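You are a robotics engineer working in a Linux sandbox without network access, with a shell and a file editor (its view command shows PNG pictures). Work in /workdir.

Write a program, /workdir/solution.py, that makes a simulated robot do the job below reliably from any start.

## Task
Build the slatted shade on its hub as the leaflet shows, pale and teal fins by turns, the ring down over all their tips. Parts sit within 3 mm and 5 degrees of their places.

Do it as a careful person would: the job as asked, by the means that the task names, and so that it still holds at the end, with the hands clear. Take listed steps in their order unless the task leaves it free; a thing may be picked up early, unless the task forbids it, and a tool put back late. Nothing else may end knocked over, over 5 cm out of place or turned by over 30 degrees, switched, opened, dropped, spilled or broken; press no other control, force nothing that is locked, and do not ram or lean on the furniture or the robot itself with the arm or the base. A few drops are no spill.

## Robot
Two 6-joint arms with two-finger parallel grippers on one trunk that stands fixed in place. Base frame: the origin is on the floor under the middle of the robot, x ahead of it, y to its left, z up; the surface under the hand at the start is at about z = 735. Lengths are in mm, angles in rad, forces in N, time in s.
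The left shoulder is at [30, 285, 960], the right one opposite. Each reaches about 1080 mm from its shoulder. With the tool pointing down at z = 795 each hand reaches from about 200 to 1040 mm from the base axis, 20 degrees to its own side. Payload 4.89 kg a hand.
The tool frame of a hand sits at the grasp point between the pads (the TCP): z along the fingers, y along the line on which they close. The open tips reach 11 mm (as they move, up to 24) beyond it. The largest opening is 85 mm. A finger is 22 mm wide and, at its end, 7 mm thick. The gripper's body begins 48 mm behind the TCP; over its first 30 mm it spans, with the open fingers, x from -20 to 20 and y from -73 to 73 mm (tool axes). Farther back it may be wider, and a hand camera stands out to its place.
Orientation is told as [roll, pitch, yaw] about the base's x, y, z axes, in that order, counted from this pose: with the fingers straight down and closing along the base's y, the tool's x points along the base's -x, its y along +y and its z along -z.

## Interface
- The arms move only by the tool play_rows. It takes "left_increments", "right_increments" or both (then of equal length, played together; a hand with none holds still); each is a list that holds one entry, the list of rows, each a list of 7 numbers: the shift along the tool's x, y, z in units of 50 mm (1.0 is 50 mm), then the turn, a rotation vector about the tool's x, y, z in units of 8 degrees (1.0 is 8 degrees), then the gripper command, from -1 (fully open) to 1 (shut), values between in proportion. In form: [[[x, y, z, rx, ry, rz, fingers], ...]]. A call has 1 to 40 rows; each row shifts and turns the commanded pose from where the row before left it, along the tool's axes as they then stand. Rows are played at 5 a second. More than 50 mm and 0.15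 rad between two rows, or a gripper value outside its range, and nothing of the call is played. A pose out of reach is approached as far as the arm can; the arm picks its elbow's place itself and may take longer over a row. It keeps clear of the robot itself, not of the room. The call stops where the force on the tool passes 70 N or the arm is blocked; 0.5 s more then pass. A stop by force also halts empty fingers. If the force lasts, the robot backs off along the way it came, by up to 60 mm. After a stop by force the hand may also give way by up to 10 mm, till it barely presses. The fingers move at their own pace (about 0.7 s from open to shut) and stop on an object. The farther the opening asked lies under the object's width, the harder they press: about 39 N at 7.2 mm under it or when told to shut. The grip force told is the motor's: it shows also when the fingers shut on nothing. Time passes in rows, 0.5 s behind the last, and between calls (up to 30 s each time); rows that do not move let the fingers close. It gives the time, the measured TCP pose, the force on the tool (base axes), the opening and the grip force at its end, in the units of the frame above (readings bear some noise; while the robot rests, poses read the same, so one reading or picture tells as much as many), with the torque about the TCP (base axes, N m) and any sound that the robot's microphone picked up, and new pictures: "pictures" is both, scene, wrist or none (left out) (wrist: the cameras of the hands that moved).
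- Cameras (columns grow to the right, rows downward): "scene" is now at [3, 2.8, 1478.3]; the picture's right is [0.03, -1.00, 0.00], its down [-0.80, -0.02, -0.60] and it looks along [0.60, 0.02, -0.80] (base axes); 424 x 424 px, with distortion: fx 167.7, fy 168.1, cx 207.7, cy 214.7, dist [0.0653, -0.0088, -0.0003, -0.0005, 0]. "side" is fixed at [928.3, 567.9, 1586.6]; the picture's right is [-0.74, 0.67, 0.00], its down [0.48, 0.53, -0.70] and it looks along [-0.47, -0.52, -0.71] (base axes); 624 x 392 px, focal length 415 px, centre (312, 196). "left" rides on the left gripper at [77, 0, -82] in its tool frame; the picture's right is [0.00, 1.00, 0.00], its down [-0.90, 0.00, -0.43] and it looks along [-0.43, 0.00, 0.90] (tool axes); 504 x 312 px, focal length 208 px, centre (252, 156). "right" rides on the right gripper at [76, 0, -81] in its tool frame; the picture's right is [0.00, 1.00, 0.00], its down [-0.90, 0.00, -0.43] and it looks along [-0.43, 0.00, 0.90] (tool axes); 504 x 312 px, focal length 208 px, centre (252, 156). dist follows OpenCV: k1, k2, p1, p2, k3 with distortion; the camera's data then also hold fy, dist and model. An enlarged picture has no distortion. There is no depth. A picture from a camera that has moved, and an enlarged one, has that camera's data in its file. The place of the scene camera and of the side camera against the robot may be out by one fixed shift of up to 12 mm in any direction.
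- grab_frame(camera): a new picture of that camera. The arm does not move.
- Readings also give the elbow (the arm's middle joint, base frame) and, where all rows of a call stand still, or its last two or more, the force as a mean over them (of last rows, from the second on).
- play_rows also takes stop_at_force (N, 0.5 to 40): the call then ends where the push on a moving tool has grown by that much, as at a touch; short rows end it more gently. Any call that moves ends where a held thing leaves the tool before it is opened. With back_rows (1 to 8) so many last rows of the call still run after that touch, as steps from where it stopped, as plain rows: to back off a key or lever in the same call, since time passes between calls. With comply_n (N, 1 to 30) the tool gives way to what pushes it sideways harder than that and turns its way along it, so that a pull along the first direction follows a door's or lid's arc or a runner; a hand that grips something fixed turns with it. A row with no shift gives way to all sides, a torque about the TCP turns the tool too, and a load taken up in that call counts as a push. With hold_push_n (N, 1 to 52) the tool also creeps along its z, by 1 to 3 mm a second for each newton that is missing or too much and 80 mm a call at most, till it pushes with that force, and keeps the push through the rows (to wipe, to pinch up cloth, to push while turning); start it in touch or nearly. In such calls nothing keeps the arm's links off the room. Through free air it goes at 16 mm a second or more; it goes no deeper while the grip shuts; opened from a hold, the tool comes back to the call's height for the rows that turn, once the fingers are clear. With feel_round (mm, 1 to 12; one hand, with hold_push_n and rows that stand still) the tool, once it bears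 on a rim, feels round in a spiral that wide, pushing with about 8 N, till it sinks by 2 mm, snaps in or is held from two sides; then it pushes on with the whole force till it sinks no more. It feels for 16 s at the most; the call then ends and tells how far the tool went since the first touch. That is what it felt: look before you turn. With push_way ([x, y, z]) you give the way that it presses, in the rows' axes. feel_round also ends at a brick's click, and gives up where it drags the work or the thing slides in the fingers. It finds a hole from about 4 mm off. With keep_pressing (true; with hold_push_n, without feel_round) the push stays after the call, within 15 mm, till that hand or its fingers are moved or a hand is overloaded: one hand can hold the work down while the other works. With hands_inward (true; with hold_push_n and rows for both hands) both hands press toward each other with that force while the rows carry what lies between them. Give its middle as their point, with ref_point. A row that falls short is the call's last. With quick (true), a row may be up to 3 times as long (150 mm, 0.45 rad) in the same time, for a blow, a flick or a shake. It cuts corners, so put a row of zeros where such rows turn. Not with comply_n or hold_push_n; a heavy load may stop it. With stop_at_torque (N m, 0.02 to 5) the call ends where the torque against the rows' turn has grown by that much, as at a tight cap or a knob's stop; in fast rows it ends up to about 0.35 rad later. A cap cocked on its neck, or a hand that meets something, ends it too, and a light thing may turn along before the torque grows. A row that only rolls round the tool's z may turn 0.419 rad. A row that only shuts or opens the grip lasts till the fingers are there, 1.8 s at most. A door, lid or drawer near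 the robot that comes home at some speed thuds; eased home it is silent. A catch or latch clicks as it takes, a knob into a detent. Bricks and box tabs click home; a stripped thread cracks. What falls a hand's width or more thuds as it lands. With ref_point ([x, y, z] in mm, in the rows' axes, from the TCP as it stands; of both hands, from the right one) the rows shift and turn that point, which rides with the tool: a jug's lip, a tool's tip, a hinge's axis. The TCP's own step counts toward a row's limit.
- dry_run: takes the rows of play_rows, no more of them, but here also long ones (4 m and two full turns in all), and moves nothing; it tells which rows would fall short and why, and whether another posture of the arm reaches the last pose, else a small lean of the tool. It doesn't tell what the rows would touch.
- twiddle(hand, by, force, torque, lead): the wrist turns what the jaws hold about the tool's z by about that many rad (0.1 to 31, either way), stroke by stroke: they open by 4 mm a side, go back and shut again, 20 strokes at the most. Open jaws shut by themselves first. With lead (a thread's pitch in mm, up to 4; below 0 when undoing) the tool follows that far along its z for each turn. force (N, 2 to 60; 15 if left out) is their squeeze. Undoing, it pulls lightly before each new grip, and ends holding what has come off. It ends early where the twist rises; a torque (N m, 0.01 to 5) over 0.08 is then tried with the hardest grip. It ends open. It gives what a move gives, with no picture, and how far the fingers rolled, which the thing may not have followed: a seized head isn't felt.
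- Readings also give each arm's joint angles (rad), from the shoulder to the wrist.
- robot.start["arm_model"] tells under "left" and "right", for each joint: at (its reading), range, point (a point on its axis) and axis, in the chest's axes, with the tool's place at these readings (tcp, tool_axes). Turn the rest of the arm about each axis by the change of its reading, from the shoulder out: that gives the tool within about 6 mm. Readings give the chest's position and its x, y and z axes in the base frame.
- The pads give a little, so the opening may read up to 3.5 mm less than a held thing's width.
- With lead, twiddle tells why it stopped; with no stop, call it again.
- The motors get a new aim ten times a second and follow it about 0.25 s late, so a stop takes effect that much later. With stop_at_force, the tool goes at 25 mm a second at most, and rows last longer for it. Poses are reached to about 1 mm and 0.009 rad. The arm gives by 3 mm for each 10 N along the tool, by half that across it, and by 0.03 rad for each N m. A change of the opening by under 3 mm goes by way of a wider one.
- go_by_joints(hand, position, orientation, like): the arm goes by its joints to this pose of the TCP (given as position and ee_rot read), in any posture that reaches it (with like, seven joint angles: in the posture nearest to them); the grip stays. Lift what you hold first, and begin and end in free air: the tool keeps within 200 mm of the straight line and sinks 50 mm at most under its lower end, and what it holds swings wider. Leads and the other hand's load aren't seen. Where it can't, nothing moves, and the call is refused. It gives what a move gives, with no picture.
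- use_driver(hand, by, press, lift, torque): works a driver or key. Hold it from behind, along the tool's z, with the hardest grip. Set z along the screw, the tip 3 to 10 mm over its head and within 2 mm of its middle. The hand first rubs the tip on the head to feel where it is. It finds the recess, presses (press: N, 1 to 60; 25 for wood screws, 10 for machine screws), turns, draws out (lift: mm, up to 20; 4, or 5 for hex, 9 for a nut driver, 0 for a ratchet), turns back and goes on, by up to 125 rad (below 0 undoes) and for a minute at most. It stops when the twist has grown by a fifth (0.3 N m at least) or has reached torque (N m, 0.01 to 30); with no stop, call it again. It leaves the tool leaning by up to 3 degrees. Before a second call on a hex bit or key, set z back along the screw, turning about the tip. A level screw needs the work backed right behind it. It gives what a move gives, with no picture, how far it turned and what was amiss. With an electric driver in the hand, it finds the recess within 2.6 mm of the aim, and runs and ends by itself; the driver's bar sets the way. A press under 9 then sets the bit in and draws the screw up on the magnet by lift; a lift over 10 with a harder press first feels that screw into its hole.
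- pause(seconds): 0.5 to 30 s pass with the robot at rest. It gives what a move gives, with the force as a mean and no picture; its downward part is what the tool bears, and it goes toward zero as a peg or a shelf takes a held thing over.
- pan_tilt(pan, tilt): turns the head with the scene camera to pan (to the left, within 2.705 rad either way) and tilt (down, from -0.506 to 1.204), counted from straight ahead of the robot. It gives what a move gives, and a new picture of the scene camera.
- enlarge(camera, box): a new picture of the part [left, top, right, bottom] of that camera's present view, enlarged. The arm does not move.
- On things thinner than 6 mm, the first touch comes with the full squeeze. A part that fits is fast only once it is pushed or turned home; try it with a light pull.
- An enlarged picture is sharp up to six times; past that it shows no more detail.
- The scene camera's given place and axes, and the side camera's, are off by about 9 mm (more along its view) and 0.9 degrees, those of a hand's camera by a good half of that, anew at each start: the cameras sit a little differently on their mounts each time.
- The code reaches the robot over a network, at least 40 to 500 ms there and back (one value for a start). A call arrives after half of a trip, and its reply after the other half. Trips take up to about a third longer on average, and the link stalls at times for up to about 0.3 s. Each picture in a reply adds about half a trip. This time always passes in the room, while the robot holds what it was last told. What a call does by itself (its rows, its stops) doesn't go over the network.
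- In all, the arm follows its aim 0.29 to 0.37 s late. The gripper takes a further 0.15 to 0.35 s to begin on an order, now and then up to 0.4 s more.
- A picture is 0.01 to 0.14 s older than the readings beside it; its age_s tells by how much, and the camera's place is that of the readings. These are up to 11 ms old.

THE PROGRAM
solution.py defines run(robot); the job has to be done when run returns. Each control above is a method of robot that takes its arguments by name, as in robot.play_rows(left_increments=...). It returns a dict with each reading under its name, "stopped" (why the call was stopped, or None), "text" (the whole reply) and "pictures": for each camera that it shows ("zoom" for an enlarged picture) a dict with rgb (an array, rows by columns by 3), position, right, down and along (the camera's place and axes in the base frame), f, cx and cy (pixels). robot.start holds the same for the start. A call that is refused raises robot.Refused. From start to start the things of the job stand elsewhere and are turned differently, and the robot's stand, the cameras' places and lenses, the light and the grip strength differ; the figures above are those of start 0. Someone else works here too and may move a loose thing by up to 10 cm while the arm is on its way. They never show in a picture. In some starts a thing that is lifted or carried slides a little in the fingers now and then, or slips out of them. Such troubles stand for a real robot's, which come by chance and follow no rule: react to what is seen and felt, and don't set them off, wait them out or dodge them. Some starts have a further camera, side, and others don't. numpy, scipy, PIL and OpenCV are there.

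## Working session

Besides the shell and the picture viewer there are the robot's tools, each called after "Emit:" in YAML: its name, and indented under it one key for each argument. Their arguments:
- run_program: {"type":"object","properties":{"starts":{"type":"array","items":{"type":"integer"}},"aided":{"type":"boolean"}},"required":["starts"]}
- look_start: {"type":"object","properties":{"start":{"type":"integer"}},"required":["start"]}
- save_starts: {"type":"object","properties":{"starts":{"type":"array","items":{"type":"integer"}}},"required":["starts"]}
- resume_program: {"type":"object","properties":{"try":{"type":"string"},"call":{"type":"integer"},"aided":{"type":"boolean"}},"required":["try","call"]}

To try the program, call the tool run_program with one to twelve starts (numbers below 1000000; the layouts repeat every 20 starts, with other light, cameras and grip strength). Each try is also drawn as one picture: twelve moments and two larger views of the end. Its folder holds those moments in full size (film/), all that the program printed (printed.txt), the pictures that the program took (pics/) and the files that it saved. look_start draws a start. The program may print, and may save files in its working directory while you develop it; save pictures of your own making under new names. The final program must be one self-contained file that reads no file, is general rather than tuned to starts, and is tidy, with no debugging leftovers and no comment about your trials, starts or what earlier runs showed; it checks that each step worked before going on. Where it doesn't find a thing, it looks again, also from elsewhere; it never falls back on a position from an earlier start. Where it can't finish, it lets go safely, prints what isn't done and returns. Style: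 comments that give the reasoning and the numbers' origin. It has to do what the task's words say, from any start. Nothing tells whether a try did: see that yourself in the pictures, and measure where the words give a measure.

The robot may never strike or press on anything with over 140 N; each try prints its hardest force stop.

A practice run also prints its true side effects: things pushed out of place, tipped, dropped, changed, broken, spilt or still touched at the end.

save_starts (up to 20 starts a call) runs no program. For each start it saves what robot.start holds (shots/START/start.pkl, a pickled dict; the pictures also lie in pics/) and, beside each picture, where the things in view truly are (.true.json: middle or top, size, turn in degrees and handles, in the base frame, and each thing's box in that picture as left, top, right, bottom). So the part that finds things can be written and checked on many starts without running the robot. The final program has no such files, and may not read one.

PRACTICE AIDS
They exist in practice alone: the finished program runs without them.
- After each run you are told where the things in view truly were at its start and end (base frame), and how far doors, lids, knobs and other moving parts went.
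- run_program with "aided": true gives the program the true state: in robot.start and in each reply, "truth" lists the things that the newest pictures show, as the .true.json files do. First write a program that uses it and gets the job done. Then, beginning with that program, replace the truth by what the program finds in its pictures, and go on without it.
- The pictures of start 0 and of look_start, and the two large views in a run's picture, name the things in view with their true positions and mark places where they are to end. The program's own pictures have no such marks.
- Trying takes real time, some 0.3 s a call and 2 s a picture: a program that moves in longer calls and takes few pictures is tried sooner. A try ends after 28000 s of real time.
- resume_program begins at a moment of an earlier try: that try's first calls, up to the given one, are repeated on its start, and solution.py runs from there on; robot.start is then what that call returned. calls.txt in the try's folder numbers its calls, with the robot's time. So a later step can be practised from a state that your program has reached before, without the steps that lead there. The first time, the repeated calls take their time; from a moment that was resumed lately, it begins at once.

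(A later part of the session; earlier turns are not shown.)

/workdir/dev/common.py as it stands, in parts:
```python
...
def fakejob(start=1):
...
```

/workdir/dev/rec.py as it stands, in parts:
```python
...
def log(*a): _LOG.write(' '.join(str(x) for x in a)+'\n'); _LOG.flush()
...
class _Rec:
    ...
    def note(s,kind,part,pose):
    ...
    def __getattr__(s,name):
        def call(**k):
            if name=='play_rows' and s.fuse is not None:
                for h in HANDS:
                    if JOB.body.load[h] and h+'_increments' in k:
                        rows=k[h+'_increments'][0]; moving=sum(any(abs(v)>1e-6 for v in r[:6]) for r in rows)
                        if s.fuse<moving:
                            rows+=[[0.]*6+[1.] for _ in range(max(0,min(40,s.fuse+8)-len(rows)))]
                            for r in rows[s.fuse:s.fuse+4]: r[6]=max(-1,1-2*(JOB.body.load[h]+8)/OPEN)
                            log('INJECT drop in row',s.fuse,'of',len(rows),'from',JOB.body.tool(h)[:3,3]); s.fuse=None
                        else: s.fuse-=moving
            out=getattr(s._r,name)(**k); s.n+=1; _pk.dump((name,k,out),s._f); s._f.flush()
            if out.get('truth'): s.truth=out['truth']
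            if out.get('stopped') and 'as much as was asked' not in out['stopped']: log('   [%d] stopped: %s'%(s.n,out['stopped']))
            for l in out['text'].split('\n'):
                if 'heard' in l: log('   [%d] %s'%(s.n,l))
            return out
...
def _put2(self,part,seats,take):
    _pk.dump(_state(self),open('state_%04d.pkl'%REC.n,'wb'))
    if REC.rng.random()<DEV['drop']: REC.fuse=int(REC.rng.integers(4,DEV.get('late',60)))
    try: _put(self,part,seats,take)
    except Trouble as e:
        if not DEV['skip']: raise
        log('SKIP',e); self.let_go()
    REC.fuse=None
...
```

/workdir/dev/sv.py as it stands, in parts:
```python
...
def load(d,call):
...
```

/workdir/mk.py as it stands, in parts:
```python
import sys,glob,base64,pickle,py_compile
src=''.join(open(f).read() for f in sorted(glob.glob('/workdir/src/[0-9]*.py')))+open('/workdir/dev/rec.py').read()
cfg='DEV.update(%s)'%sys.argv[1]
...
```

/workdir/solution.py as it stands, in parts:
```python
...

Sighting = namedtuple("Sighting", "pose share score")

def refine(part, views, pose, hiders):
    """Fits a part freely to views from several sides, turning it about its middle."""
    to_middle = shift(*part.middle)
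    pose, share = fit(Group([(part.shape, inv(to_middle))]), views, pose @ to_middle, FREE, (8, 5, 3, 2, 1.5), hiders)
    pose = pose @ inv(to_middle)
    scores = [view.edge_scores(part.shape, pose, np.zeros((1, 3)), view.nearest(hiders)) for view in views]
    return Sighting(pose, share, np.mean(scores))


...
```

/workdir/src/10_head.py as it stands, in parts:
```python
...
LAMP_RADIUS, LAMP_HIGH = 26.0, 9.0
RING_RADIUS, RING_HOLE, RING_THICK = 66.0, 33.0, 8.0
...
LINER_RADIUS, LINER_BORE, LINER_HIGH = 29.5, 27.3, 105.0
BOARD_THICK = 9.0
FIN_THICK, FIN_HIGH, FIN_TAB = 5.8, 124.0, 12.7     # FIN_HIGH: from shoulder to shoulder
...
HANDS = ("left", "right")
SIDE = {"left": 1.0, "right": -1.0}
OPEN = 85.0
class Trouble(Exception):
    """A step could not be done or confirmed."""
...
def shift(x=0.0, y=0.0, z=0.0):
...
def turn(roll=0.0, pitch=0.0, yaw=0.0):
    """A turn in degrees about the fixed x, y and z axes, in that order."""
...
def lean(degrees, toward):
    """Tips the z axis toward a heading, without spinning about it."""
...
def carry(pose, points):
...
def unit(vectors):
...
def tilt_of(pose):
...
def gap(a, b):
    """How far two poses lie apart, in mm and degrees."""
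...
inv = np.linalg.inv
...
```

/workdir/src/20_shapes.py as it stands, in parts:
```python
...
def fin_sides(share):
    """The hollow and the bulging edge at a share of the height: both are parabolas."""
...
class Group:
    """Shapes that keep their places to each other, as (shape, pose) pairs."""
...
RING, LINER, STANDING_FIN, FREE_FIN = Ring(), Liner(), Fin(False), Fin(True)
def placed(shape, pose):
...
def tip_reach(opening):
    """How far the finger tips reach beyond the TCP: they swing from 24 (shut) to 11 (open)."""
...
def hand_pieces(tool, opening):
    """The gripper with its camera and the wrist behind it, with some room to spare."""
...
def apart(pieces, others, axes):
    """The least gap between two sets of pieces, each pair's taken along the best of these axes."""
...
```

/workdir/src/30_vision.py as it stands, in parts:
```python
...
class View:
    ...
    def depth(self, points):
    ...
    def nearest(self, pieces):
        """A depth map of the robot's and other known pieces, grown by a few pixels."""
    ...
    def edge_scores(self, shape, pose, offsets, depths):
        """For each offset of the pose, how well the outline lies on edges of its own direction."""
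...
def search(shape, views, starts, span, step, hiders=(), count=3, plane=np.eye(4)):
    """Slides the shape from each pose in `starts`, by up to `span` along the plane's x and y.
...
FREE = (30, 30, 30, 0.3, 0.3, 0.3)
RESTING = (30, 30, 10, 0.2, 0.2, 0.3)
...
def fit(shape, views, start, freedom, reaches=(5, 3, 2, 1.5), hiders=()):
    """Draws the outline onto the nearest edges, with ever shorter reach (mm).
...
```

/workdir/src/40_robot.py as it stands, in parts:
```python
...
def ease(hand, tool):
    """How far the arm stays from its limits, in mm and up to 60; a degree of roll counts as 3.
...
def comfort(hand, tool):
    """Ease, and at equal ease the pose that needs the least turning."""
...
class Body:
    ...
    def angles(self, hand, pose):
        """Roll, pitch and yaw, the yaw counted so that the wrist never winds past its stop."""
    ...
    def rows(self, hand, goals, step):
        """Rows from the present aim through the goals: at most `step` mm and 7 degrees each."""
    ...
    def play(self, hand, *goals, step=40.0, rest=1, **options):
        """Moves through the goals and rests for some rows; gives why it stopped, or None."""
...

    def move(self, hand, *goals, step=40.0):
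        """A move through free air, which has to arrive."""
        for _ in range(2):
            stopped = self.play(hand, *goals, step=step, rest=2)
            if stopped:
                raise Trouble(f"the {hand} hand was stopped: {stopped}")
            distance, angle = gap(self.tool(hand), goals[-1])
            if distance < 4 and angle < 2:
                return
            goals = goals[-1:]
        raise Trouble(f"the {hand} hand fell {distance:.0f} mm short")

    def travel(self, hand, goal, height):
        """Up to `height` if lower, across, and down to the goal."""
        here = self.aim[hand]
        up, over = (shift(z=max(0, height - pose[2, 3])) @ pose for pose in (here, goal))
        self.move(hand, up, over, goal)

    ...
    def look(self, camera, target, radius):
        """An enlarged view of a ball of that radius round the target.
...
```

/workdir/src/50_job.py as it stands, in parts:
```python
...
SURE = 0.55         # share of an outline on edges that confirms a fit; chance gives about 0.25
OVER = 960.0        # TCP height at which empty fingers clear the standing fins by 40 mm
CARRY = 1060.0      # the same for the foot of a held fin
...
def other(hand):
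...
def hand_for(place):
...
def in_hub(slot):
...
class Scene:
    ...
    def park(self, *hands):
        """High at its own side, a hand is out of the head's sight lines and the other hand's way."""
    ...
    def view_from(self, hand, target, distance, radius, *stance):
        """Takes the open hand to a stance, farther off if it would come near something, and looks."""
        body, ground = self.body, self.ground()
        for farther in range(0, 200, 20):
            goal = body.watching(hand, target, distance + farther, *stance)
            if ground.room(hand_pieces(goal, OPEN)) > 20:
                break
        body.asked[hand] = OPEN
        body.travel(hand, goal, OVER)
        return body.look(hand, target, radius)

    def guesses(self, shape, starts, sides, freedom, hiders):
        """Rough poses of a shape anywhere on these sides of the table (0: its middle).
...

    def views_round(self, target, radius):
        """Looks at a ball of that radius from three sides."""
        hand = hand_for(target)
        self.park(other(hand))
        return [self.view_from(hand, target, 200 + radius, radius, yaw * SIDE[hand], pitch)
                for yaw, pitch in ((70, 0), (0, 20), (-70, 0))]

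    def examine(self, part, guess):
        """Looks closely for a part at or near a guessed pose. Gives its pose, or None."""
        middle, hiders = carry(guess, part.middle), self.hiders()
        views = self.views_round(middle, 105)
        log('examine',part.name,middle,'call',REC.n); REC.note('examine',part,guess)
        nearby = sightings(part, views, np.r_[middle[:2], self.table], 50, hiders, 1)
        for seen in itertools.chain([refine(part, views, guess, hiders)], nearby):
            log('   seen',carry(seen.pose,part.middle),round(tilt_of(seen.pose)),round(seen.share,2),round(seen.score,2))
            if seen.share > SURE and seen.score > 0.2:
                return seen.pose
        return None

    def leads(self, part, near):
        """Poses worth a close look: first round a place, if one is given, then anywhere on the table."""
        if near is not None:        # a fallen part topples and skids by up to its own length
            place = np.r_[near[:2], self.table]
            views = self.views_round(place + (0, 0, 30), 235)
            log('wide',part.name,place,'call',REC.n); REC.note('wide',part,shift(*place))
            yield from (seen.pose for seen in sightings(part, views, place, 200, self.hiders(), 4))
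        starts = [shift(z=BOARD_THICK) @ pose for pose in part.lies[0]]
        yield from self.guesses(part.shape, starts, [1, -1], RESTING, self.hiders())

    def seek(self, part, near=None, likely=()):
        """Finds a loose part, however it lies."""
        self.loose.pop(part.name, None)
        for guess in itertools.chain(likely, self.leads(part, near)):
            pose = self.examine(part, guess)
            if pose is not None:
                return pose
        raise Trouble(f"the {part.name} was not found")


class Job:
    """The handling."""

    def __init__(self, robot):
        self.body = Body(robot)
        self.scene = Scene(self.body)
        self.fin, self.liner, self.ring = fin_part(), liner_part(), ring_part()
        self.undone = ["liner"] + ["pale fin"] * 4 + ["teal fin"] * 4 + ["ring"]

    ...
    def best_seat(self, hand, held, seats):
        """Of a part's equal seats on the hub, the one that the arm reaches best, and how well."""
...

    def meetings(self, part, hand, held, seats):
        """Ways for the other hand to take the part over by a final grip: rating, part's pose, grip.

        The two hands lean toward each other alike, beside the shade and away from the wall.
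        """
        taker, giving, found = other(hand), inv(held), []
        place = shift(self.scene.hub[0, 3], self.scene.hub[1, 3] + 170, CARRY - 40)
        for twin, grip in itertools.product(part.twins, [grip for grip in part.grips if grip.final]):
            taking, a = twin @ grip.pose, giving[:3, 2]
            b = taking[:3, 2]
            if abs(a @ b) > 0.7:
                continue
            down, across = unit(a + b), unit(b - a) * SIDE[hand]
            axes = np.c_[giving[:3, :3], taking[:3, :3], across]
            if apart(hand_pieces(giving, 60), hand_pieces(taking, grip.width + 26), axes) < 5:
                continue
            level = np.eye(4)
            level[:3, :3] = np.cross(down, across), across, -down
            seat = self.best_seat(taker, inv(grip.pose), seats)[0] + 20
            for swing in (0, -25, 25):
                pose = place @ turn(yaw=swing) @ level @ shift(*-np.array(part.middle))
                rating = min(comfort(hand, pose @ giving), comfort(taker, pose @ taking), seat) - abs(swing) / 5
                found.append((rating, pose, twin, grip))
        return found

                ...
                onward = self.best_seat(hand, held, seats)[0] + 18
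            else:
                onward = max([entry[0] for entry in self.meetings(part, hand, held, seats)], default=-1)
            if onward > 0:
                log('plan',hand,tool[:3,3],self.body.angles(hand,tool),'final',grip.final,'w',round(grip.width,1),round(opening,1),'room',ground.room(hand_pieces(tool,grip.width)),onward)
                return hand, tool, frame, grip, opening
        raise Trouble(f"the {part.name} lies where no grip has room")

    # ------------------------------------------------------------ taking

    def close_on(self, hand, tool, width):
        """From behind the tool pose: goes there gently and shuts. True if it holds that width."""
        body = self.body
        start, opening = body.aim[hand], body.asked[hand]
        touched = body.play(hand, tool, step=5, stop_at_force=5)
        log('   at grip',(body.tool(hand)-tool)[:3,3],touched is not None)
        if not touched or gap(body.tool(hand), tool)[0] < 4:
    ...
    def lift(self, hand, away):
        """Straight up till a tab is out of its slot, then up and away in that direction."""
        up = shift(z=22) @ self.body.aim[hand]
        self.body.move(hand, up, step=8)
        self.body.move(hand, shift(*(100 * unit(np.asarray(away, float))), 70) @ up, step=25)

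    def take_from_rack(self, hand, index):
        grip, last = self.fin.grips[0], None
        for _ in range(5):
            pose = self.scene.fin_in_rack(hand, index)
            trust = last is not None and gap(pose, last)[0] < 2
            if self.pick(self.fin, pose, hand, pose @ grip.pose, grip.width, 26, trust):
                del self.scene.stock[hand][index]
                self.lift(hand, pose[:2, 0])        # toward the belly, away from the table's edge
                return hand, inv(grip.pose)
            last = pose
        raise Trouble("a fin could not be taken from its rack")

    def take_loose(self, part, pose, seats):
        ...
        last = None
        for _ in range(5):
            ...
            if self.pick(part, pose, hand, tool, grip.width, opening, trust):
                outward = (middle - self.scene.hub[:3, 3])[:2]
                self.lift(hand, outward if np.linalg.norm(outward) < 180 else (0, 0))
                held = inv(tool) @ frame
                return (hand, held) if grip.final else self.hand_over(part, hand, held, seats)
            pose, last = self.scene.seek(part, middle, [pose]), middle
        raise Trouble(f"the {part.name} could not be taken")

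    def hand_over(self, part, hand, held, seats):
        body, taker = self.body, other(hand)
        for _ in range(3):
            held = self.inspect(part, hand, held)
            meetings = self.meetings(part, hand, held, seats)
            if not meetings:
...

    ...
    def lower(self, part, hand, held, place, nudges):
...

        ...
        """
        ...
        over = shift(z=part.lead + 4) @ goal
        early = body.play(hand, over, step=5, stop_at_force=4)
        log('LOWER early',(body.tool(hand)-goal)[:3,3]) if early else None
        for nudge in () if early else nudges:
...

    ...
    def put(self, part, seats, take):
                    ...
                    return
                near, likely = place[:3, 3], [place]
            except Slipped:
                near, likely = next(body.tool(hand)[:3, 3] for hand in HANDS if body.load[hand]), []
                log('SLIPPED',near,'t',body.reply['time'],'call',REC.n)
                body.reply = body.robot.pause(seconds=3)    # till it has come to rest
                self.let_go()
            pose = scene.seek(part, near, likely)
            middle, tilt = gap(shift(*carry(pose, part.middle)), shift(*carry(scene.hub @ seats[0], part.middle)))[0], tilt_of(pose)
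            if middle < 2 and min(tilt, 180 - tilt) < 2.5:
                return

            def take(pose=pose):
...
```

```bash
cd /workdir && cat > dev/sum.py <<'E'
import sys,re
for d in sys.argv[1:]:
    print('####',d); L=open(d+'/log.txt').read().split('\n'); known=set(); looks=0
    for i,l in enumerate(L):
        if l.startswith('examine'): looks+=1
        if 'truth' in l:
            for t in re.findall(r"\('.*?\)",l):
                if t not in known: known.add(t); print('   T',t)
        elif re.match(r'==|INJECT|SLIPPED|SKIP|options 0|plan|TAKE|LOWER|.*Error|.*MOVED|meet|real time|.*stopped:(?!.*left the tool)',l):
            if l.startswith(('plan','options','SKIP')) and looks:
                s=[x for x in L[:i] if x.startswith('   seen')][-1]; print('   after',looks,'looks:',s.strip()); looks=0
            print(re.sub(r'(\.\d\d)\d+',r'\1',l)[:170])
E
python3 dev/sum.py runs/013_start6 runs/013_start12 runs/013_start14 runs/013_start19
```

```text
#### runs/013_start6
   T ('slotted oak ring', [698.0, -260.0, 760.0], -90.0, 0)
   T ('linen liner', [771.0, 294.0, 796.0], -102.0, 0)
== liner call 64
   after 2 looks: seen [770.71 294.35 796.13] 0 0.68 0.38
plan left [770.66 294.35 830.41] [-0.   -0.08 -3.33] final True w 59.0 75.0 room 68.11 77.32
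INJECT drop in row 14 of 35 from [ 579.5   32.1 1022. ]
SLIPPED [579.4  33.3 857.1] t 194.8 call 77
   T ('linen liner', [578.0, 34.0, 809.0], -108.0, 0)
== fin left 0 pale 4 -172 43 call 93
INJECT drop in row 22 of 30 from [ 600.1  203.7 1057.9]
SLIPPED [ 510.2   23.5 1039.4] t 291.2 call 109
   T ('pale fin', [261.0, -44.0, 31.0], -126.0, 87)
   T ('pale fin', [257.0, -51.0, 29.0], 56.0, 103)
   after 3 looks: seen [467.07  -3.74 762.2 ] 87 0.56 0.31
plan right [465.6   -4.93 782.75] [  4.09   0.3  -89.98] final False w 5.8 21.8 room 23.48 50.20
TAKE failed
   T ('pale fin', [260.0, -46.0, 30.0], 56.0, 92)
   after 2 looks: seen [466.12 -28.89 758.31] 88 0.56 0.29
plan right [465.68 -36.66 761.45] [-7.78  1.35 89.73] final False w 5.8 21.8 room 1.44 50.22
TAKE failed
   after 15 looks: seen [658.   214.52 768.31] 106 0.29 0.12
SKIP the fin was not found
== fin left 3 pale 0 8 59 call 286
INJECT drop in row 1 of 34 from [ 647.7   40.3 1037. ]
SLIPPED [647.8  42.6 877.1] t 1529.5 call 302
   T ('pale fin', [770.0, 125.0, 738.0], -109.0, 90)
   after 1 looks: seen [766.12 124.47 739.27] 90 0.78 0.45
plan left [764.94 116.38 758.01] [ -1.65   0.2  -16.49] final False w 37.6 53.6 room 0.39 42.0
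meet 42.00 [ -2.79 -44.33 -86.01] [-44.4    0.04 180.04]
== fin right 1 pale 2 98 50 call 355
INJECT drop in row 16 of 34 from [ 568.9  101.  1037.4]
SLIPPED [569.3 101.6 877.2] t 1765.9 call 370
   T ('pale fin', [574.0, 147.0, 779.0], -103.0, 102)
   after 2 looks: seen [469.17  74.1  761.46] 86 0.56 0.27
plan left [469.17  81.96 764.4 ] [  0.48  -0.31 -90.13] final False w 5.8 21.8 room 5.76 50.22
   after 12 looks: seen [568.42 151.1  839.67] 11 0.45 0.18
SKIP the fin was not found
== fin right 2 pale 6 -82 52 call 497
== fin left 1 teal 5 -127 47 call 521
== fin left 2 teal 1 53 55 call 550
INJECT drop in row 4 of 12 from [663.6 338.7 953.4]
SLIPPED [ 599.3  203.1 1059.1] t 2803.6 call 560
   T ('teal fin', [750.0, 237.0, 747.0], -112.0, 90)
   after 1 looks: seen [745.53 236.19 747.61] 90 0.8 0.43
plan left [743.91 227.94 766.67] [ -0.89   0.24 -19.1 ] final False w 37.6 53.6 room 0.39 42.0
meet 42.00 [ -2.84 -44.84 -85.97] [-44.91   0.01 180.01]
== fin right 0 teal 3 143 46 call 609
INJECT drop in row 10 of 34 from [ 524.5   75.2 1038.6]
SLIPPED [521.5  76.8 878.1] t 3025.2 call 624
   T ('teal fin', [-63.0, 253.0, 25.0], -95.0, 88)
   T ('teal fin', [-63.0, 253.0, 25.0], -94.0, 88)
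   T ('teal fin', [-63.0, 253.0, 25.0], -94.0, 89)
   after 4 looks: seen [576.79 125.58 783.78] 104 0.77 0.3
options 0
SKIP the fin lies where no grip has room
== fin right 3 teal 7 -37 56 call 664
INJECT drop in row 1 of 9 from [ 666.5 -163.   955.9]
SLIPPED [ 597.3 -132.6 1063.9] t 3273.1 call 674
   T ('teal fin', [831.0, -115.0, 743.0], -96.0, 94)
   T ('teal fin', [-63.0, 253.0, 24.0], -94.0, 89)
   T ('teal fin', [-63.0, 254.0, 24.0], -94.0, 89)
   T ('teal fin', [-64.0, 254.0, 24.0], -94.0, 89)
   after 3 looks: seen [ 526.2  -227.67  780.78] 90 0.58 0.21
plan right [ 526.46 -229.8   801.3 ] [ 0.72 -2.89 89.9 ] final False w 5.8 21.8 room 18.13 50.20
   T ('teal fin', [-64.0, 254.0, 23.0], -94.0, 89)
   T ('teal fin', [-65.0, 258.0, 3.0], -91.0, 90)
   after 12 looks: seen [578.48 170.99 799.8 ] 130 0.4 0.13
SKIP the fin was not found
== ring call 806
plan right [ 679.85 -305.14  778.63] [ -0.17   0.08 -22.56] final True w 34.5 50.5 room 0.39 76.59
HUB MOVED [579.09  33.52 756.5 ] -81.59 0.43
HUB MOVED [579.02  34.26 756.5 ] -171.57 0.37
HUB MOVED [578.88  33.1  756.5 ] 8.43 0.42
SKIP the hub is no longer to be found
real time 14121.18 cpu 6965.16
#### runs/013_start12
   T ('slotted oak ring', [696.0, -255.0, 760.0], -90.0, 0)
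   T ('linen liner', [680.0, 242.0, 796.0], -135.0, 0)
== liner call 69
   after 2 looks: seen [679.78 242.18 795.87] 0 0.67 0.42
plan left [679.69 241.96 830.15] [ 0.37 -0.15  0.74] final True w 59.0 75.0 room 4.99 77.45
INJECT drop in row 26 of 35 from [ 598.2   47.8 1024.5]
LOWER early [-0.26 -1.44 34.51]
== fin left 0 pale 4 -141 46 call 97
== fin left 3 pale 0 39 56 call 121
== fin right 1 pale 2 130 47 call 142
INJECT drop in row 2 of 34 from [ 556.3  103.5 1041. ]
SLIPPED [556.3 102.  880.6] t 381.7 call 161
   T ('pale fin', [153.0, -487.0, 3.0], -34.0, 90)
   after 2 looks: seen [465.78 101.76 759.65] 89 0.58 0.28
plan left [465.36 102.65 763.04] [  7.07   3.35 -89.49] final False w 5.8 21.8 room 2.56 50.10
TAKE failed
   after 2 looks: seen [ 454.38 -129.8   667.35] 91 0.61 0.21
options 0
SKIP the fin lies where no grip has room
== fin right 2 pale 6 -50 55 call 213
INJECT drop in row 12 of 34 from [ 642.8   -3.1 1039.5]
SLIPPED [643.7  -3.5 878.6] t 673.7 call 228
   T ('pale fin', [641.0, -81.0, 754.0], 38.0, 96)
   after 1 looks: seen [640.74 -76.38 755.68] 96 0.75 0.46
plan right [649.4  -73.11 768.6 ] [ -1.42   5.63 -54.48] final False w 37.6 53.6 room 9.91 50.40
meet 50.40 [  2.84 -44.85  85.97] [-44.92  -0.01  -0.01]
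== fin left 1 teal 1 84 52 call 287
LOWER miss
== fin left 2 teal 5 -95 50 call 318
INJECT drop in row 19 of 34 from [ 589.8  -17.9 1037.9]
SLIPPED [591.8 -18.5 875.9] t 958.5 call 333
   T ('teal fin', [546.0, -75.0, 754.0], -15.0, 96)
   T ('teal fin', [563.0, -151.0, 821.0], 0.0, 6)
   after 1 looks: seen [548.97 -71.95 755.81] 96 0.82 0.4
options 0
SKIP the fin lies where no grip has room
== fin right 0 teal 3 174 43 call 353
RACK MOVED
SKIP the right rack of fins was not found
== fin right 3 teal 7 -6 59 call 389
RACK MOVED
SKIP the right rack of fins was not found
== ring call 423
plan right [ 677.41 -299.94  778.83] [ -0.17  -0.07 -22.33] final True w 34.5 50.5 room 0.39 76.31
HUB MOVED [598.14  49.67 756.7 ] -140.58 0.42
HUB MOVED [598.28  49.35 756.7 ] -140.63 0.44
HUB MOVED [598.61  49.55 756.7 ] -140.62 0.41
SKIP the hub is no longer to be found
real time 3541.51 cpu 864.85
#### runs/013_start14
   T ('slotted oak ring', [696.0, -255.0, 760.0], -90.0, 0)
   T ('linen liner', [720.0, 231.0, 796.0], 165.0, 0)
== liner call 64
   after 2 looks: seen [719.87 231.08 796.88] 0 0.63 0.4
plan left [719.9  230.98 831.16] [ 0.17  0.05 -3.16] final True w 59.0 75.0 room 68.30 77.66
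INJECT drop in row 18 of 35 from [ 579.8   29.6 1023.5]
SLIPPED [580.2  27.8 857.2] t 186.8 call 77
   T ('linen liner', [580.0, 28.0, 809.0], 166.0, 0)
== fin left 0 pale 4 -168 43 call 93
INJECT drop in row 7 of 34 from [ 513.    14.4 1039.8]
SLIPPED [512.9  13.9 878.5] t 283.2 call 108
   T ('pale fin', [272.0, -199.0, 3.0], 77.0, 90)
   after 7 looks: seen [425.14  44.05 792.2 ] 47 0.56 0.23
plan right [415.54  76.36 822.02] [-24.79  41.03  72.53] final True w 5.8 21.8 room 59.64 76.82
TAKE failed
   after 2 looks: seen [453.66  66.17 831.57] 104 0.58 0.28
plan left [452.74  76.8  837.38] [-8.99  1.72 89.74] final False w 5.8 21.8 room 76.69 49.84
   after 1 looks: seen [466.26  51.31 764.47] 89 0.59 0.3
plan left [464.51  49.72 784.97] [  4.89   1.37 -89.78] final False w 5.8 21.8 room 24.91 50.20
TAKE failed
   after 1 looks: seen [467.86  66.37 753.39] 86 0.55 0.26
plan left [466.07  65.78 773.94] [-4.99  1.37 89.86] final False w 5.8 21.8 room 13.87 32.35
TAKE failed
   after 3 looks: seen [450.62  54.54 861.77] 83 0.58 0.28
plan left [447.54  54.22 882.17] [  8.61   3.94 -89.66] final False w 5.8 21.8 room 121.14 32.35
TAKE failed
   after 12 looks: seen [ 489.25 -237.05  733.83] 96 0.74 0.26
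SKIP the fin could not be taken
== fin left 3 pale 0 12 59 call 341
INJECT drop in row 14 of 34 from [ 648.2   41.3 1038. ]
SLIPPED [646.5  42.  905.8] t 1733.0 call 357
   after 11 looks: seen [ 418.97 -235.64  796.04] 85 0.61 0.22
plan right [ 412.46 -235.85  815.63] [-18.42   2.32  89.25] final False w 5.8 21.8 room 54.02 50.20
TAKE failed
   after 9 looks: seen [443.08 -12.31 855.12] 89 0.67 0.29
plan right [438.69 -10.42 875.2 ] [-12.33   2.18  89.51] final False w 5.8 21.8 room 47.21 50.20
TAKE failed
   after 1 looks: seen [445.81   6.62 872.39] 94 0.69 0.32
plan left [442.29   3.14 892.43] [ 10.01   6.59 -88.95] final False w 5.8 21.8 room 65.64 50.20
TAKE failed
   after 1 looks: seen [446.47  12.93 877.94] 87 0.63 0.27
plan left [443.15  11.85 898.28] [  9.29  -0.04 -89.95] final False w 5.8 21.8 room 74.90 50.20
TAKE failed
   after 1 looks: seen [448.52  12.33 866.94] 87 0.7 0.29
plan left [445.25  11.35 887.29] [  9.13  -0.32 -89.95] final False w 5.8 21.8 room 43.36 50.20
TAKE failed
   after 1 looks: seen [448.11  14.33 872.07] 88 0.62 0.29
SKIP the fin could not be taken
== fin right 1 pale 2 102 50 call 569
INJECT drop in row 2 of 10 from [ 565.4 -287.5  882.8]
SLIPPED [ 665.2 -287.   953.1] t 2998.0 call 578
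   T ('pale fin', [662.0, -288.0, 767.0], -85.0, 90)
   after 1 looks: seen [ 658.62 -290.51  767.88] 90 0.77 0.47
plan right [ 660.79 -298.71  786.62] [-0.62 -0.1   7.64] final False w 37.6 53.6 room 0.39 49.91
meet 49.90 [ -2.86 -45.03  94.04] [-45.1   -0.01  -0.01]
== fin right 2 pale 6 -78 52 call 628
== fin left 1 teal 1 57 54 call 654
INJECT drop in row 5 of 13 from [ 601.5  199.  1057.8]
SLIPPED [ 618.2   86.8 1035.3] t 3267.2 call 669
   T ('teal fin', [771.0, 70.0, 738.0], 143.0, 90)
   after 1 looks: seen [766.54  68.43 738.91] 90 0.84 0.42
plan left [760.49  74.91 757.92] [-0.51  0.07 50.29] final False w 37.6 53.6 room 0.39 49.91
meet 49.90 [  2.86 -45.05 -94.04] [45.13 -0.01  0.01]
== fin left 2 teal 5 -123 48 call 717
== fin right 0 teal 3 147 45 call 745
INJECT drop in row 0 of 25 from [ 599.7 -141.2 1057.6]
SLIPPED [ 522.7   65.5 1037.7] t 3547.0 call 760
   T ('teal fin', [729.0, -146.0, 774.0], -179.0, 92)
   after 3 looks: seen [516.72 280.   796.01] 86 0.55 0.23
plan left [513.15 280.76 816.32] [  9.96   0.89 -89.83] final False w 5.8 21.8 room 34.06 50.20
   after 8 looks: seen [530.89 337.22 746.95] 76 0.69 0.25
options 0
SKIP the fin lies where no grip has room
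== fin right 3 teal 7 -33 57 call 857
== ring call 884
plan right [ 677.22 -300.04  779.02] [ -0.06   0.01 -22.59] final True w 34.5 50.5 room 0.39 76.92
   T ('slotted oak ring', [697.0, -259.0, 760.0], -89.0, 0)
   after 1 looks: seen [ 697.04 -259.05  760.01] 0 1.0 0.55
plan right [ 714.83 -213.65  773.6 ] [ -0.05   0.1  -21.37] final True w 34.5 50.5 room 6.96 76.92
real time 13899.84 cpu 6891.45
#### runs/013_start19
   T ('slotted oak ring', [797.0, -254.0, 760.0], -90.0, 0)
   T ('linen liner', [878.0, 251.0, 796.0], -88.0, 0)
== liner call 71
   after 3 looks: seen [877.91 251.18 796.69] 0 0.65 0.38
plan left [877.94 251.16 830.98] [ 0.02  0.06 -3.85] final True w 59.0 75.0 room 68.10 77.67
INJECT drop in row 6 of 35 from [ 685.7   18.1 1025. ]
SLIPPED [687.   19.2 857.8] t 203.3 call 84
   T ('linen liner', [687.0, 20.0, 809.0], -87.0, 0)
== fin left 0 pale 0 42 56 call 100
INJECT drop in row 16 of 34 from [ 735.3   63.5 1043.1]
SLIPPED [737.6  62.9 913.9] t 290.3 call 115
   T ('pale fin', [748.0, 78.0, 822.0], 41.0, 16)
   after 3 looks: seen [568.02 -12.39 752.56] 89 0.57 0.31
plan right [566.47 -14.17 773.06] [  4.35   1.88 -89.69] final False w 5.8 21.8 room 12.89 50.20
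TAKE failed
   after 15 looks: seen [534.33 363.65 797.18] 17 0.37 0.12
SKIP the fin was not found
== fin left 3 pale 4 -138 46 call 268
== fin right 1 pale 6 -48 55 call 294
INJECT drop in row 4 of 34 from [ 729.5  -32.7 1041.3]
SLIPPED [730.5 -32.7 881.7] t 1381.7 call 312
   T ('pale fin', [748.0, 78.0, 822.0], 41.0, 15)
   T ('pale fin', [874.0, -13.0, 738.0], -90.0, 90)
   after 1 looks: seen [870.05 -15.08 739.1 ] 90 0.74 0.46
plan right [841.83 -18.95 759.22] [ -2.83  -0.75 -16.36] final False w 37.6 53.6 room 0.39 51.12
meet 51.12 [ 15.62 -42.79  67.64] [-45.03   0.01   0.01]
== fin right 2 pale 2 132 47 call 362
INJECT drop in row 14 of 23 from [ 706.7 -149.5 1059.3]
SLIPPED [ 642.6   70.3 1040.8] t 1583.5 call 377
   T ('pale fin', [846.0, 94.0, 738.0], 132.0, 90)
   T ('pale fin', [116.0, -351.0, 3.0], 120.0, 90)
   after 1 looks: seen [841.93  93.35 738.89] 90 0.83 0.49
plan left [829.66  94.4  758.5 ] [-1.63  0.24 46.04] final False w 38.3 54.3 room 0.39 50.47
meet 50.46 [ -3.66 -45.09 -84.83] [45.2   0.02 -0.02]
== fin left 1 teal 1 87 51 call 430
== fin left 2 teal 7 -3 41 call 458
== fin right 0 teal 3 177 42 call 480
INJECT drop in row 8 of 16 from [ 764.3 -351.   953. ]
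SLIPPED [ 707.4 -151.8 1061.1] t 1899.2 call 491
   T ('teal fin', [845.0, -140.0, 747.0], 114.0, 90)
   after 1 looks: seen [ 840.83 -139.4   749.85] 90 0.71 0.33
plan right [ 839.45 -133.12  769.76] [ 6.71 -0.05 22.01] final False w 37.6 53.6 room 0.39 50.40
TAKE failed
   T ('teal fin', [838.0, -124.0, 747.0], 114.0, 90)
   after 1 looks: seen [ 833.1  -123.48  747.87] 90 0.66 0.35
plan right [ 830.29 -114.18  765.78] [-3.29 -0.63 22.14] final False w 37.6 53.6 room 0.39 50.40
meet 50.39 [  2.88 -45.26  85.94] [-45.33   0.02   0.02]
== fin right 3 teal 5 -93 51 call 561
INJECT drop in row 10 of 34 from [ 684.   -48.9 1041.4]
SLIPPED [685.3 -47.4 879.7] t 2157.5 call 579
   T ('teal fin', [681.0, -96.0, 779.0], 85.0, 101)
   after 1 looks: seen [ 682.41 -214.6   767.2 ] 92 0.59 0.26
plan right [ 679.35 -243.6   785.89] [-8.63 -1.53 89.8 ] final False w 5.8 21.8 room 1.18 50.08
TAKE failed
   after 1 looks: seen [ 682.94 -178.26  762.73] 84 0.59 0.27
options 0
SKIP the fin lies where no grip has room
== ring call 610
plan right [ 778.07 -299.01  779.17] [ -0.12   0.12 -22.67] final True w 34.5 50.5 room 0.39 76.05
real time 7143.81 cpu 2481.86
```

```bash
cd /workdir && cp -r src old/src_013 && cat > src/25_parts.py <<'E'
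# ---------------------------------------------------------------- how the parts lie and are held

# pose: the tool's, in the part's frame. width: what the pads close on. spare: how much less
# deep the tips may go. passes: how often the part must change hands before it can be set on the hub.
Grip = namedtuple("Grip", "pose width spare passes")
# lies: the ways to lie level, to be propped on something low, and to lean on something tall.
# twins: turns that leave it the same. lead: how far above its seat it enters its joint, with
# its point `nose`. press: the push that shows it to be home.
Part = namedtuple("Part", "name shape middle grips lies twins lead nose press")


def grips_at(tips, into, across, width, spare, passes):
    """The tips end at `tips`, point along `into` and close along `across`; both ways round."""
    grips = []
    for side in (1, -1):
        pose, z, y = np.eye(4), unit(np.array(into, float)), side * unit(np.array(across, float))
        pose[:3] = np.c_[np.cross(y, z), y, z, tips - tip_reach(width) * z]
        grips.append(Grip(pose, width, spare, passes))
    return grips


def lying(shape, middle, turns):
    """For each turn, the pose with the shape's middle over the origin and its lowest point on it."""
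    poses = [pose @ shift(*-np.array(middle)) for pose in turns]
    return [shift(z=-carry(pose, np.vstack(shape.pieces))[:, 2].min()) @ pose for pose in poses]


def long_ways(rises, spins, yaw_step):
    """Turns of a long thing: its z axis rises over the level, and it is spun about that axis."""
    return [turn(pitch=90 - rise, yaw=yaw) @ turn(yaw=spin)
            for rise in rises for spin in spins for yaw in np.arange(0, 360, yaw_step)]


def fin_part():
    middle = (13.5, 0, 58)      # the outline's centroid
    # The last grip is on the neck, nearly over the centroid, so that the weight does not turn it.
    grips = grips_at((12, 0, 79), (0, 0, -1), (0, 1, 0), FIN_THICK, 10, 0)
    for share, slant in itertools.product(np.arange(0.08, 0.95, 0.08), (0, -20, 20, -40, 40)):
        hollow, belly = fin_sides(share)
        slope = (np.mean(fin_sides(share + 0.01)) - np.mean(fin_sides(share - 0.01))) / (0.02 * FIN_HIGH)
        # A frame on the fin's midline: x square to its edges, z along them.
        there = shift((hollow + belly) / 2, 0, share * FIN_HIGH) @ turn(pitch=np.degrees(np.arctan(slope)))
        width, passes = (belly - hollow) * there[0, 0], 1 if share < 0.5 else 2     # 2: it covers the neck
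        for side in (1, -1):
            by_edges = grips_at((0, 9 * side, 0), (0, side, 0), (1, 0, 0), width, 8.3, passes)
            by_faces = grips_at((12 * side, 0, 0), (side, 0, 0), (0, 1, 0), FIN_THICK, 12, passes)
            grips += [grip._replace(pose=there @ turn(roll=slant) @ grip.pose) for grip in by_edges]
            grips += [grip._replace(pose=there @ turn(pitch=slant) @ grip.pose) for grip in by_faces]
    face_or_edge = (90, -90, 0, 180)
    lies = [lying(FREE_FIN, middle, turns) for turns in (
        long_ways([0], face_or_edge, 5), long_ways((-11, 11), face_or_edge, 6),
        long_ways((0, 22, -22, 40, -40, 58, -58, 74, 90), range(0, 360, 30), 7.5))]
    return Part("fin", FREE_FIN, middle, grips, lies, [np.eye(4)], FIN_TAB, (0, 0, -FIN_TAB), 9)


def liner_part():
    middle, width, grips = (0, 0, LINER_HIGH / 2), 2 * LINER_RADIUS, []
    for yaw in range(0, 180, 15):
        # Over the top, the pads' whole length lies on the wall; from the side, the top stays free.
        some = grips_at((0, 0, LINER_HIGH - 37), (0, 0, -1), (0, 1, 0), width, 10, 0)
        for high, slant, side in itertools.product((40, 25), (0, 0.4, -0.4), (1, -1)):
            into = unit(np.array([side, 0, slant]))
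            some += grips_at((0, 0, high) + 19 * into, into, (0, 1, 0), width, 12, 1)
        grips += [grip._replace(pose=turn(yaw=yaw) @ grip.pose) for grip in some]
    lies = [lying(LINER, middle, turns) for turns in (
        [np.eye(4)] + [lean(11, toward) for toward in range(0, 360, 45)],
        long_ways((0, 13), [0], 6), long_ways((26, 40, 54, 68), [0], 6))]
    twins = [np.eye(4), shift(z=LINER_HIGH) @ turn(roll=180)]
    return Part("liner", LINER, middle, grips, lies, twins, LAMP_HIGH, (0, 0, 0), 6)


def ring_part():
    middle, band, grips = (0, 0, -RING_THICK / 2), RING_RADIUS - RING_HOLE, []
    for yaw in np.arange(22.5, 360, 45):        # between the slots, the fingers miss the fins
        # The ring is wider than the hand: one finger goes into its hole. Its flat pad
        # bridges the curve, which makes the band seem 1.5 wider.
        some = grips_at((RING_HOLE + band / 2 - 0.75, 0, -RING_THICK - 5), (0, 0, -1), (1, 0, 0),
                        band + 1.5, 7.5, 0)
        some += grips_at((RING_RADIUS - 26, 0, middle[2]), (-1, 0, 0), (0, 0, 1), RING_THICK, 8, 1)
        grips += [grip._replace(pose=turn(yaw=yaw) @ grip.pose) for grip in some]
    spins = [turn(yaw=yaw) for yaw in range(0, 45, 5)]
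    lies = [lying(RING, middle, spins)]
    for tilts in ((10, 20), range(32, 90, 12)):
        leans = [lean(tilt, toward) for tilt in tilts for toward in range(0, 360, 15)]
        lies.append(lying(RING, middle, [tipped @ spin for tipped in leans for spin in spins[::3]]))
    twins = [np.eye(4), shift(z=-RING_THICK) @ turn(roll=180)]
    return Part("ring", RING, middle, grips, lies, twins, FIN_TAB, (0, 0, 0), 12)


E
cat > src/35_locate.py <<'E'
Sighting = namedtuple("Sighting", "pose share score")


def refine(part, views, pose, hiders):
    """Fits a part freely to views from several sides, turning it about its middle."""
    to_middle = shift(*part.middle)
    centred = Group([(part.shape, inv(to_middle))])
    pose, share = fit(centred, views, pose @ to_middle, FREE, (8, 5, 3, 2, 1.5), hiders)
    scores = [view.edge_scores(centred, pose, np.zeros((1, 3)), view.nearest(hiders)) for view in views]
    return Sighting(pose @ inv(to_middle), share, np.mean(scores))


def sightings(part, views, lies, place, span, hiders):
    """The likeliest poses of a part that lies in one of these ways within `span` of a place, best first.

    One view proposes poses; each is moved along that view's line of sight till the others
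    agree, for its height is unknown, and is then fitted to all.
    """
    shape, found = part.shape, []
    depths = [view.nearest(hiders) for view in views]
    for view in views:
        step = 2.3 * view.depth(place) / view.f         # an edge's map is some 2.3 pixels wide
        for pose in search(shape, [view], [shift(*place) @ lie for lie in lies], (span, span), step, hiders, 8):
            offsets = np.arange(-30, 70, 1.5)[:, None] * unit(view.pose[:3, 3] - carry(pose, part.middle))
            scores = sum(v.edge_scores(shape, pose, offsets, depth) for v, depth in zip(views, depths))
            found.append(refine(part, views, shift(*offsets[scores.argmax()]) @ pose, hiders))
    best = []
    for seen in sorted(found, key=lambda entry: -entry.score):
        if all(np.greater(gap(seen.pose, better.pose), (25, 30)).any() for better in best):
            best.append(seen)
    return best


E
python3 - <<'E'
p='/workdir/src/50_job.py'; s=open(p).read()
def rep(a,b,n=1):
    global s
    assert s.count(a)==n,(a,s.count(a)); s=s.replace(a,b)
a=s.index('    def views_round(self'); b=s.index('class Job:')
s=s[:a]+'''    def views_round(self, target, radius):
        """Looks at a ball of that radius from three sides, so that no fin is edge-on to them all."""
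        hand = hand_for(target)
        self.park(other(hand))
        return [self.view_from(hand, target, 200 + radius, radius, yaw * SIDE[hand], pitch)
                for yaw, pitch in ((105, 0), (0, -5), (-105, 0))]

    def supported(self, part, found):
        """Those of the sightings that are neither sunk into the table nor afloat."""
        ground, kept = self.ground(), []
        for seen in found:
            pieces = placed(part.shape, seen.pose)
            if np.vstack(pieces)[:, 2].min() > self.table - 5 and ground.room(pieces) < 10:
                kept.append(seen)
        return kept

    def examine(self, part, guess, thorough):
        """Looks closely for a part at or near a guessed pose. Gives its pose, or None."""
        middle, hiders = carry(guess, part.middle), self.hiders()
        views = self.views_round(middle, 115)
        log('examine',part.name,middle,'call',REC.n); REC.note('examine',part,guess)
        place = np.r_[middle[:2], max(np.vstack(placed(part.shape, guess))[:, 2].min(), self.table)]
        nearby = (sightings(part, views, lies, place, 50, hiders) for lies in part.lies[:3 if thorough else 1])
        for found in itertools.chain([[refine(part, views, guess, hiders)]], nearby):
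            for seen in self.supported(part, found)[:1]:
                log('   seen',carry(seen.pose,part.middle),round(tilt_of(seen.pose)),round(seen.share,2),round(seen.score,2))
                if seen.share > SURE and seen.score > 0.27:
                    return seen.pose
        return None

    def leads(self, part, near):
        """Poses worth a close look: first round a place, if one is given, then anywhere on the table."""
        if near is not None:        # a fallen part topples and skids by up to 200 mm
            place = np.r_[near[:2], self.table + BOARD_THICK]
            views = self.views_round(place + (0, 0, 20), 250)
            log('wide',part.name,place,'call',REC.n); REC.note('wide',part,shift(*place))
            for lies in part.lies[:2]:
                for seen in self.supported(part, sightings(part, views, lies, place, 200, self.hiders()))[:3]:
                    log('   sighting',carry(seen.pose,part.middle).round(),round(tilt_of(seen.pose)),round(seen.share,2),round(seen.score,2))
                    yield seen.pose
            if DEV.get('short'): return # log(
        starts = [shift(z=BOARD_THICK) @ pose for pose in part.lies[0]]
        yield from self.guesses(part.shape, starts, [1, -1], RESTING, self.hiders())

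    def seek(self, part, near=None, likely=()):
        """Finds a loose part, however it lies."""
        self.loose.pop(part.name, None)
        tries = itertools.chain(zip(likely, itertools.repeat(True)), zip(self.leads(part, near), itertools.repeat(False)))
        for guess, thorough in tries:
            pose = self.examine(part, guess, thorough)
            if pose is not None:
                return pose
        raise Trouble(f"the {part.name} was not found")


'''+s[b:]
a=s.index('    def meetings(self'); b=s.index('    # ------------------------------------------------------------ taking')
s=s[:a]+'''    def meetings(self, part, hand, held, passes, seats):
        """Ways for the other hand to take the part over by a better grip: rating, part's pose, twin, grip.

        The two hands lean toward each other alike, beside the shade and away from the wall.
        """
        taker, giving, found = other(hand), inv(held), []
        place = shift(self.scene.hub[0, 3], self.scene.hub[1, 3] + 170, CARRY - 40)
        for twin, grip in itertools.product(part.twins, [g for g in part.grips if g.passes == passes - 1]):
            taking, a = twin @ grip.pose, giving[:3, 2]
            b = taking[:3, 2]
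            if abs(a @ b) > 0.7:
                continue
            down, across = unit(a + b), unit(b - a) * SIDE[hand]
            axes = np.c_[giving[:3, :3], taking[:3, :3], across]
            if apart(hand_pieces(giving, 60), hand_pieces(taking, grip.width + 26), axes) < 5:
                continue
            level = np.eye(4)
            level[:3, :3] = np.cross(down, across), across, -down
            if grip.passes:     # a thin fin is safest taken by its faces, and 35 mm from its foot
                onward = 60 - grip.width - abs(carry(grip.pose, (0, 0, 15))[2] - 35) / 2
            else:
                onward = self.best_seat(taker, inv(grip.pose), seats)[0] + 20
            for swing in (0, -25, 25):
                pose = place @ turn(yaw=swing) @ level @ shift(*-np.array(part.middle))
                rating = min(comfort(hand, pose @ giving), comfort(taker, pose @ taking), onward)
                found.append((rating - abs(swing) / 5, pose, twin, grip))
        return [entry for entry in found if entry[0] > 0]

    def plan_grip(self, part, pose, seats):
        """The best grip that has room, on a part as it lies: hand, tool pose, part's pose, grip, opening."""
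        ground, options = self.scene.ground(), []
        for twin, grip in itertools.product(part.twins, part.grips):
            tool = pose @ twin @ grip.pose
            slant = 180 - tilt_of(tool)
            for margin in (16, 8) if slant < 55 else ():
                # The tips swing forward as they close, so the open and the closed hand both need room.
                def room(back):
                    there = tool @ shift(z=-back)
                    return ground.room(hand_pieces(there, grip.width + margin) + hand_pieces(there, grip.width))
                back = max(0.4 - room(0), 0) / -tool[2, 2]
                if back < grip.spare and min(room(back), room(45)) > 0:
                    there = tool @ shift(z=-back)
                    merit = margin - 100 * grip.passes - slant / 2 - 15 * back / grip.spare
                    merit -= np.linalg.norm(carry(grip.pose, (0, 0, 15)) - part.middle) / 3
                    options += [(merit + comfort(hand, there) / 3 + 15 * (hand == hand_for(there[:3, 3])),
                                 hand, there, pose @ twin, grip, grip.width + margin)
                                for hand in HANDS if min(ease(hand, there), ease(hand, shift(z=150) @ there)) > 0]
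                    break
        log('options',len(options))
        for _, hand, tool, frame, grip, opening in sorted(options, key=lambda entry: -entry[0]):
            held = inv(tool) @ frame
            if grip.passes:
                leads_on = self.meetings(part, hand, held, grip.passes, seats)
            else:
                leads_on = self.best_seat(hand, held, seats)[0] > -18       # comfort is ease less 18 at most
            if leads_on:
                log('plan',hand,tool[:3,3],self.body.angles(hand,tool),'passes',grip.passes,'w',round(grip.width,1),round(opening,1),'room',round(ground.room(hand_pieces(tool,grip.width)),1))
                return hand, tool, frame, grip, opening
        raise Trouble(f"the {part.name} lies where no grip has room")

'''+s[b:]
rep('''        """Straight up till a tab is out of its slot, then up and away in that direction."""''','''        """Straight up till a tab is out of its slot, then on up and by `away` to the side."""''')
rep("shift(*(100 * unit(np.asarray(away, float))), 70) @ up","shift(*away, 70) @ up")
rep("self.lift(hand, pose[:2, 0])        # toward the belly, away from the table's edge","self.lift(hand, 100 * pose[:2, 0])      # toward the belly, away from the table's edge")
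rep('''                outward = (middle - self.scene.hub[:3, 3])[:2]
                self.lift(hand, outward if np.linalg.norm(outward) < 180 else (0, 0))
                held = inv(tool) @ frame
                return (hand, held) if grip.final else self.hand_over(part, hand, held, seats)
''','''                outward = (middle - self.scene.hub[:3, 3])[:2]      # out from under the bellies
                self.lift(hand, 35 * unit(outward) * (20 < np.linalg.norm(outward) < 180))
                held = inv(tool) @ frame
                for passes in range(grip.passes, 0, -1):
                    hand, held = self.hand_over(part, hand, held, passes, seats)
                return hand, held
''')
rep("    def hand_over(self, part, hand, held, seats):","    def hand_over(self, part, hand, held, passes, seats):")
rep("            meetings = self.meetings(part, hand, held, seats)","            meetings = self.meetings(part, hand, held, passes, seats)")
rep('''        early = body.play(hand, over, step=5, stop_at_force=4)
''','''        if (hovering - over)[2, 3] > 60:
            body.move(hand, shift(z=35) @ over, step=20)
        early = body.play(hand, over, step=5, stop_at_force=4)
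''')
rep('''                near, likely = place[:3, 3], [place]
            except Slipped:
                near, likely = next(body.tool(hand)[:3, 3] for hand in HANDS if body.load[hand]), []
''','''                near = place[:3, 3]
            except Slipped:
                near = next(body.tool(hand)[:3, 3] for hand in HANDS if body.load[hand])
''')
rep('''            pose = scene.seek(part, near, likely)
            middle, tilt = gap(shift(*carry(pose, part.middle)), shift(*carry(scene.hub @ seats[0], part.middle)))[0], tilt_of(pose)
            if middle < 2 and min(tilt, 180 - tilt) < 2.5:
                return
''','''            seat = scene.hub @ seats[0]
            pose = scene.seek(part, near, [seat] if np.linalg.norm((near - seat[:3, 3])[:2]) < 100 else [])
            astray = np.linalg.norm(carry(pose, part.middle) - carry(seat, part.middle))
            if astray < 2 and min(tilt_of(pose @ twin) for twin in part.twins) < 2.5:
                return
''')
rep("        body.travel(hand, goal, OVER)\n        return body.look(hand, target, radius)","        body.travel(hand, goal, OVER, within=60)        # a view is good from wherever it is taken\n        return body.look(hand, target, radius)")
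open(p,'w').write(s)

p='/workdir/src/40_robot.py'; s=open(p).read()
rep('''    def move(self, hand, *goals, step=40.0):
        """A move through free air, which has to arrive."""''','''    def move(self, hand, *goals, step=40.0, within=4.0):
        """A move through free air, which has to arrive within so many mm and half as many degrees."""''')
rep('''            if distance < 4 and angle < 2:
                return
            goals''','''            if distance < within and angle < within / 2:
                return
            goals''')
rep("    def travel(self, hand, goal, height):","    def travel(self, hand, goal, height, within=4.0):")
rep("        self.move(hand, up, over, goal)","        self.move(hand, up, over, goal, within=within)")
open(p,'w').write(s)

p='/workdir/dev/rec.py'; s=open(p).read()
rep('''                            rows+=[[0.]*6+[1.] for _ in range(max(0,min(40,s.fuse+8)-len(rows)))]
                            for r in rows[s.fuse:s.fuse+4]: r[6]=max(-1,1-2*(JOB.body.load[h]+8)/OPEN)
''','''                            s.fuse=min(s.fuse,32); del rows[s.fuse+4:]
                            rows+=[[0.]*6+[1.] for _ in range(s.fuse+8-len(rows))]
                            for r in rows[s.fuse:s.fuse+4]: r[6]=max(-1,1-2*(JOB.body.load[h]+8)/OPEN)
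''')
rep("    if REC.rng.random()<DEV['drop']:","    if REC.rng.random()<DEV.get('drop_'+part.name,DEV['drop']):")
open(p,'w').write(s)
E
cat > dev/f3.py <<'E'
from sv import *
import re
DEV={}
def ld(d,f):
    V,_=views(d); S=pickle.load(open(f,'rb')); job=fakejob(); vars(job.scene).update(S['scene'])
    return job,S,[V[i] for i in [i for i in sorted(V) if i<=S['call']][-3:]]
for st,mid in ((0,(578,117)),(10,(698,-54)),(12,(549,-72)),(6,(577,126))):
    d='/workdir/runs/013_start%d'%st
    for f in sorted(glob.glob(d+'/examine_*')):
        S=pickle.load(open(f,'rb'))
        if S['part']=='fin' and np.linalg.norm(carry(S['pose'],(13.5,0,58))[:2]-mid)<25:
            job,S,vs=ld(d,f); part=job.fin; seen=refine(part,vs,S['pose'],job.scene.hiders())
            print(st,f[-8:],carry(seen.pose,part.middle),round(tilt_of(seen.pose)),seen[1:],len(job.scene.supported(part,[seen])))
            t=time.time()
            try:
                hand,tool,frame,grip,op=job.plan_grip(part,seen.pose,[in_hub(0)]); held=inv(tool)@frame
                for ps in range(grip.passes,0,-1):
                    r,pose,twin,g=max(job.meetings(part,hand,held,ps,[in_hub(0)]),key=lambda e:e[0])
                    print('   ',round(r),hand,job.body.angles(hand,pose@inv(held)),job.body.angles(other(hand),pose@twin@g.pose),g.pose[:3,3],g.pose[:3,2],g.width)
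                    hand,held=other(hand),inv(g.pose)
            except Trouble as e: print(e)
            print('  t',time.time()-t)
            break
E
cd dev && python3 f3.py
```

```text
0 0412.pkl [578.1  117.03 738.79] 90 (0.7252252252252253, 0.35602224) 1
options 4
plan left [618.73 109.88 758.25] [   0.41   -0.11 -166.8 ] passes 2 w 28.4 44.4 room 0.4
    52 left [-44.96   2.1    2.1 ] [45.  0.  0.] [ 7.51  0.   24.93] [0.92 0.   0.4 ] 5.8
    50 right [  0.    56.89 -90.  ] [-0.   56.89 90.  ] [ 12.     0.   102.98] [ 0.  0. -1.] 5.8
  t 0.48667240142822266
10 0160.pkl [697.56 -54.21 739.2 ] 90 (0.7398373983739838, 0.43138632) 1
options 20
plan right [723.62 -36.82 758.67] [ 0.93 -0.52 59.37] passes 2 w 31.4 47.4 room 0.4
    52 right [44.97  1.74 -1.74] [-45.   0.   0.] [ 7.51  0.   24.93] [0.92 0.   0.4 ] 5.8
    50 left [  0.   -56.89 -90.  ] [  0.    56.89 -90.  ] [ 12.     0.   102.98] [ 0.  0. -1.] 5.8
  t 0.4896249771118164
12 0349.pkl [548.97 -71.98 755.8 ] 96 (0.8240740740740741, 0.39588478) 1
options 0
the fin lies where no grip has room
  t 0.19226384162902832
6 0455.pkl [580.22 136.44 751.21] 90 (0.4636363636363636, 0.19629712) 0
options 4
plan left [579.94 137.03 759.75] [  1.38   3.22 -82.81] passes 1 w 5.8 21.8 room 0.4
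    32 left [ 0.   46.43 90.  ] [  0.   -46.43  90.  ] [ 12.     0.   102.98] [ 0.  0. -1.] 5.8
  t 0.17403388023376465
```

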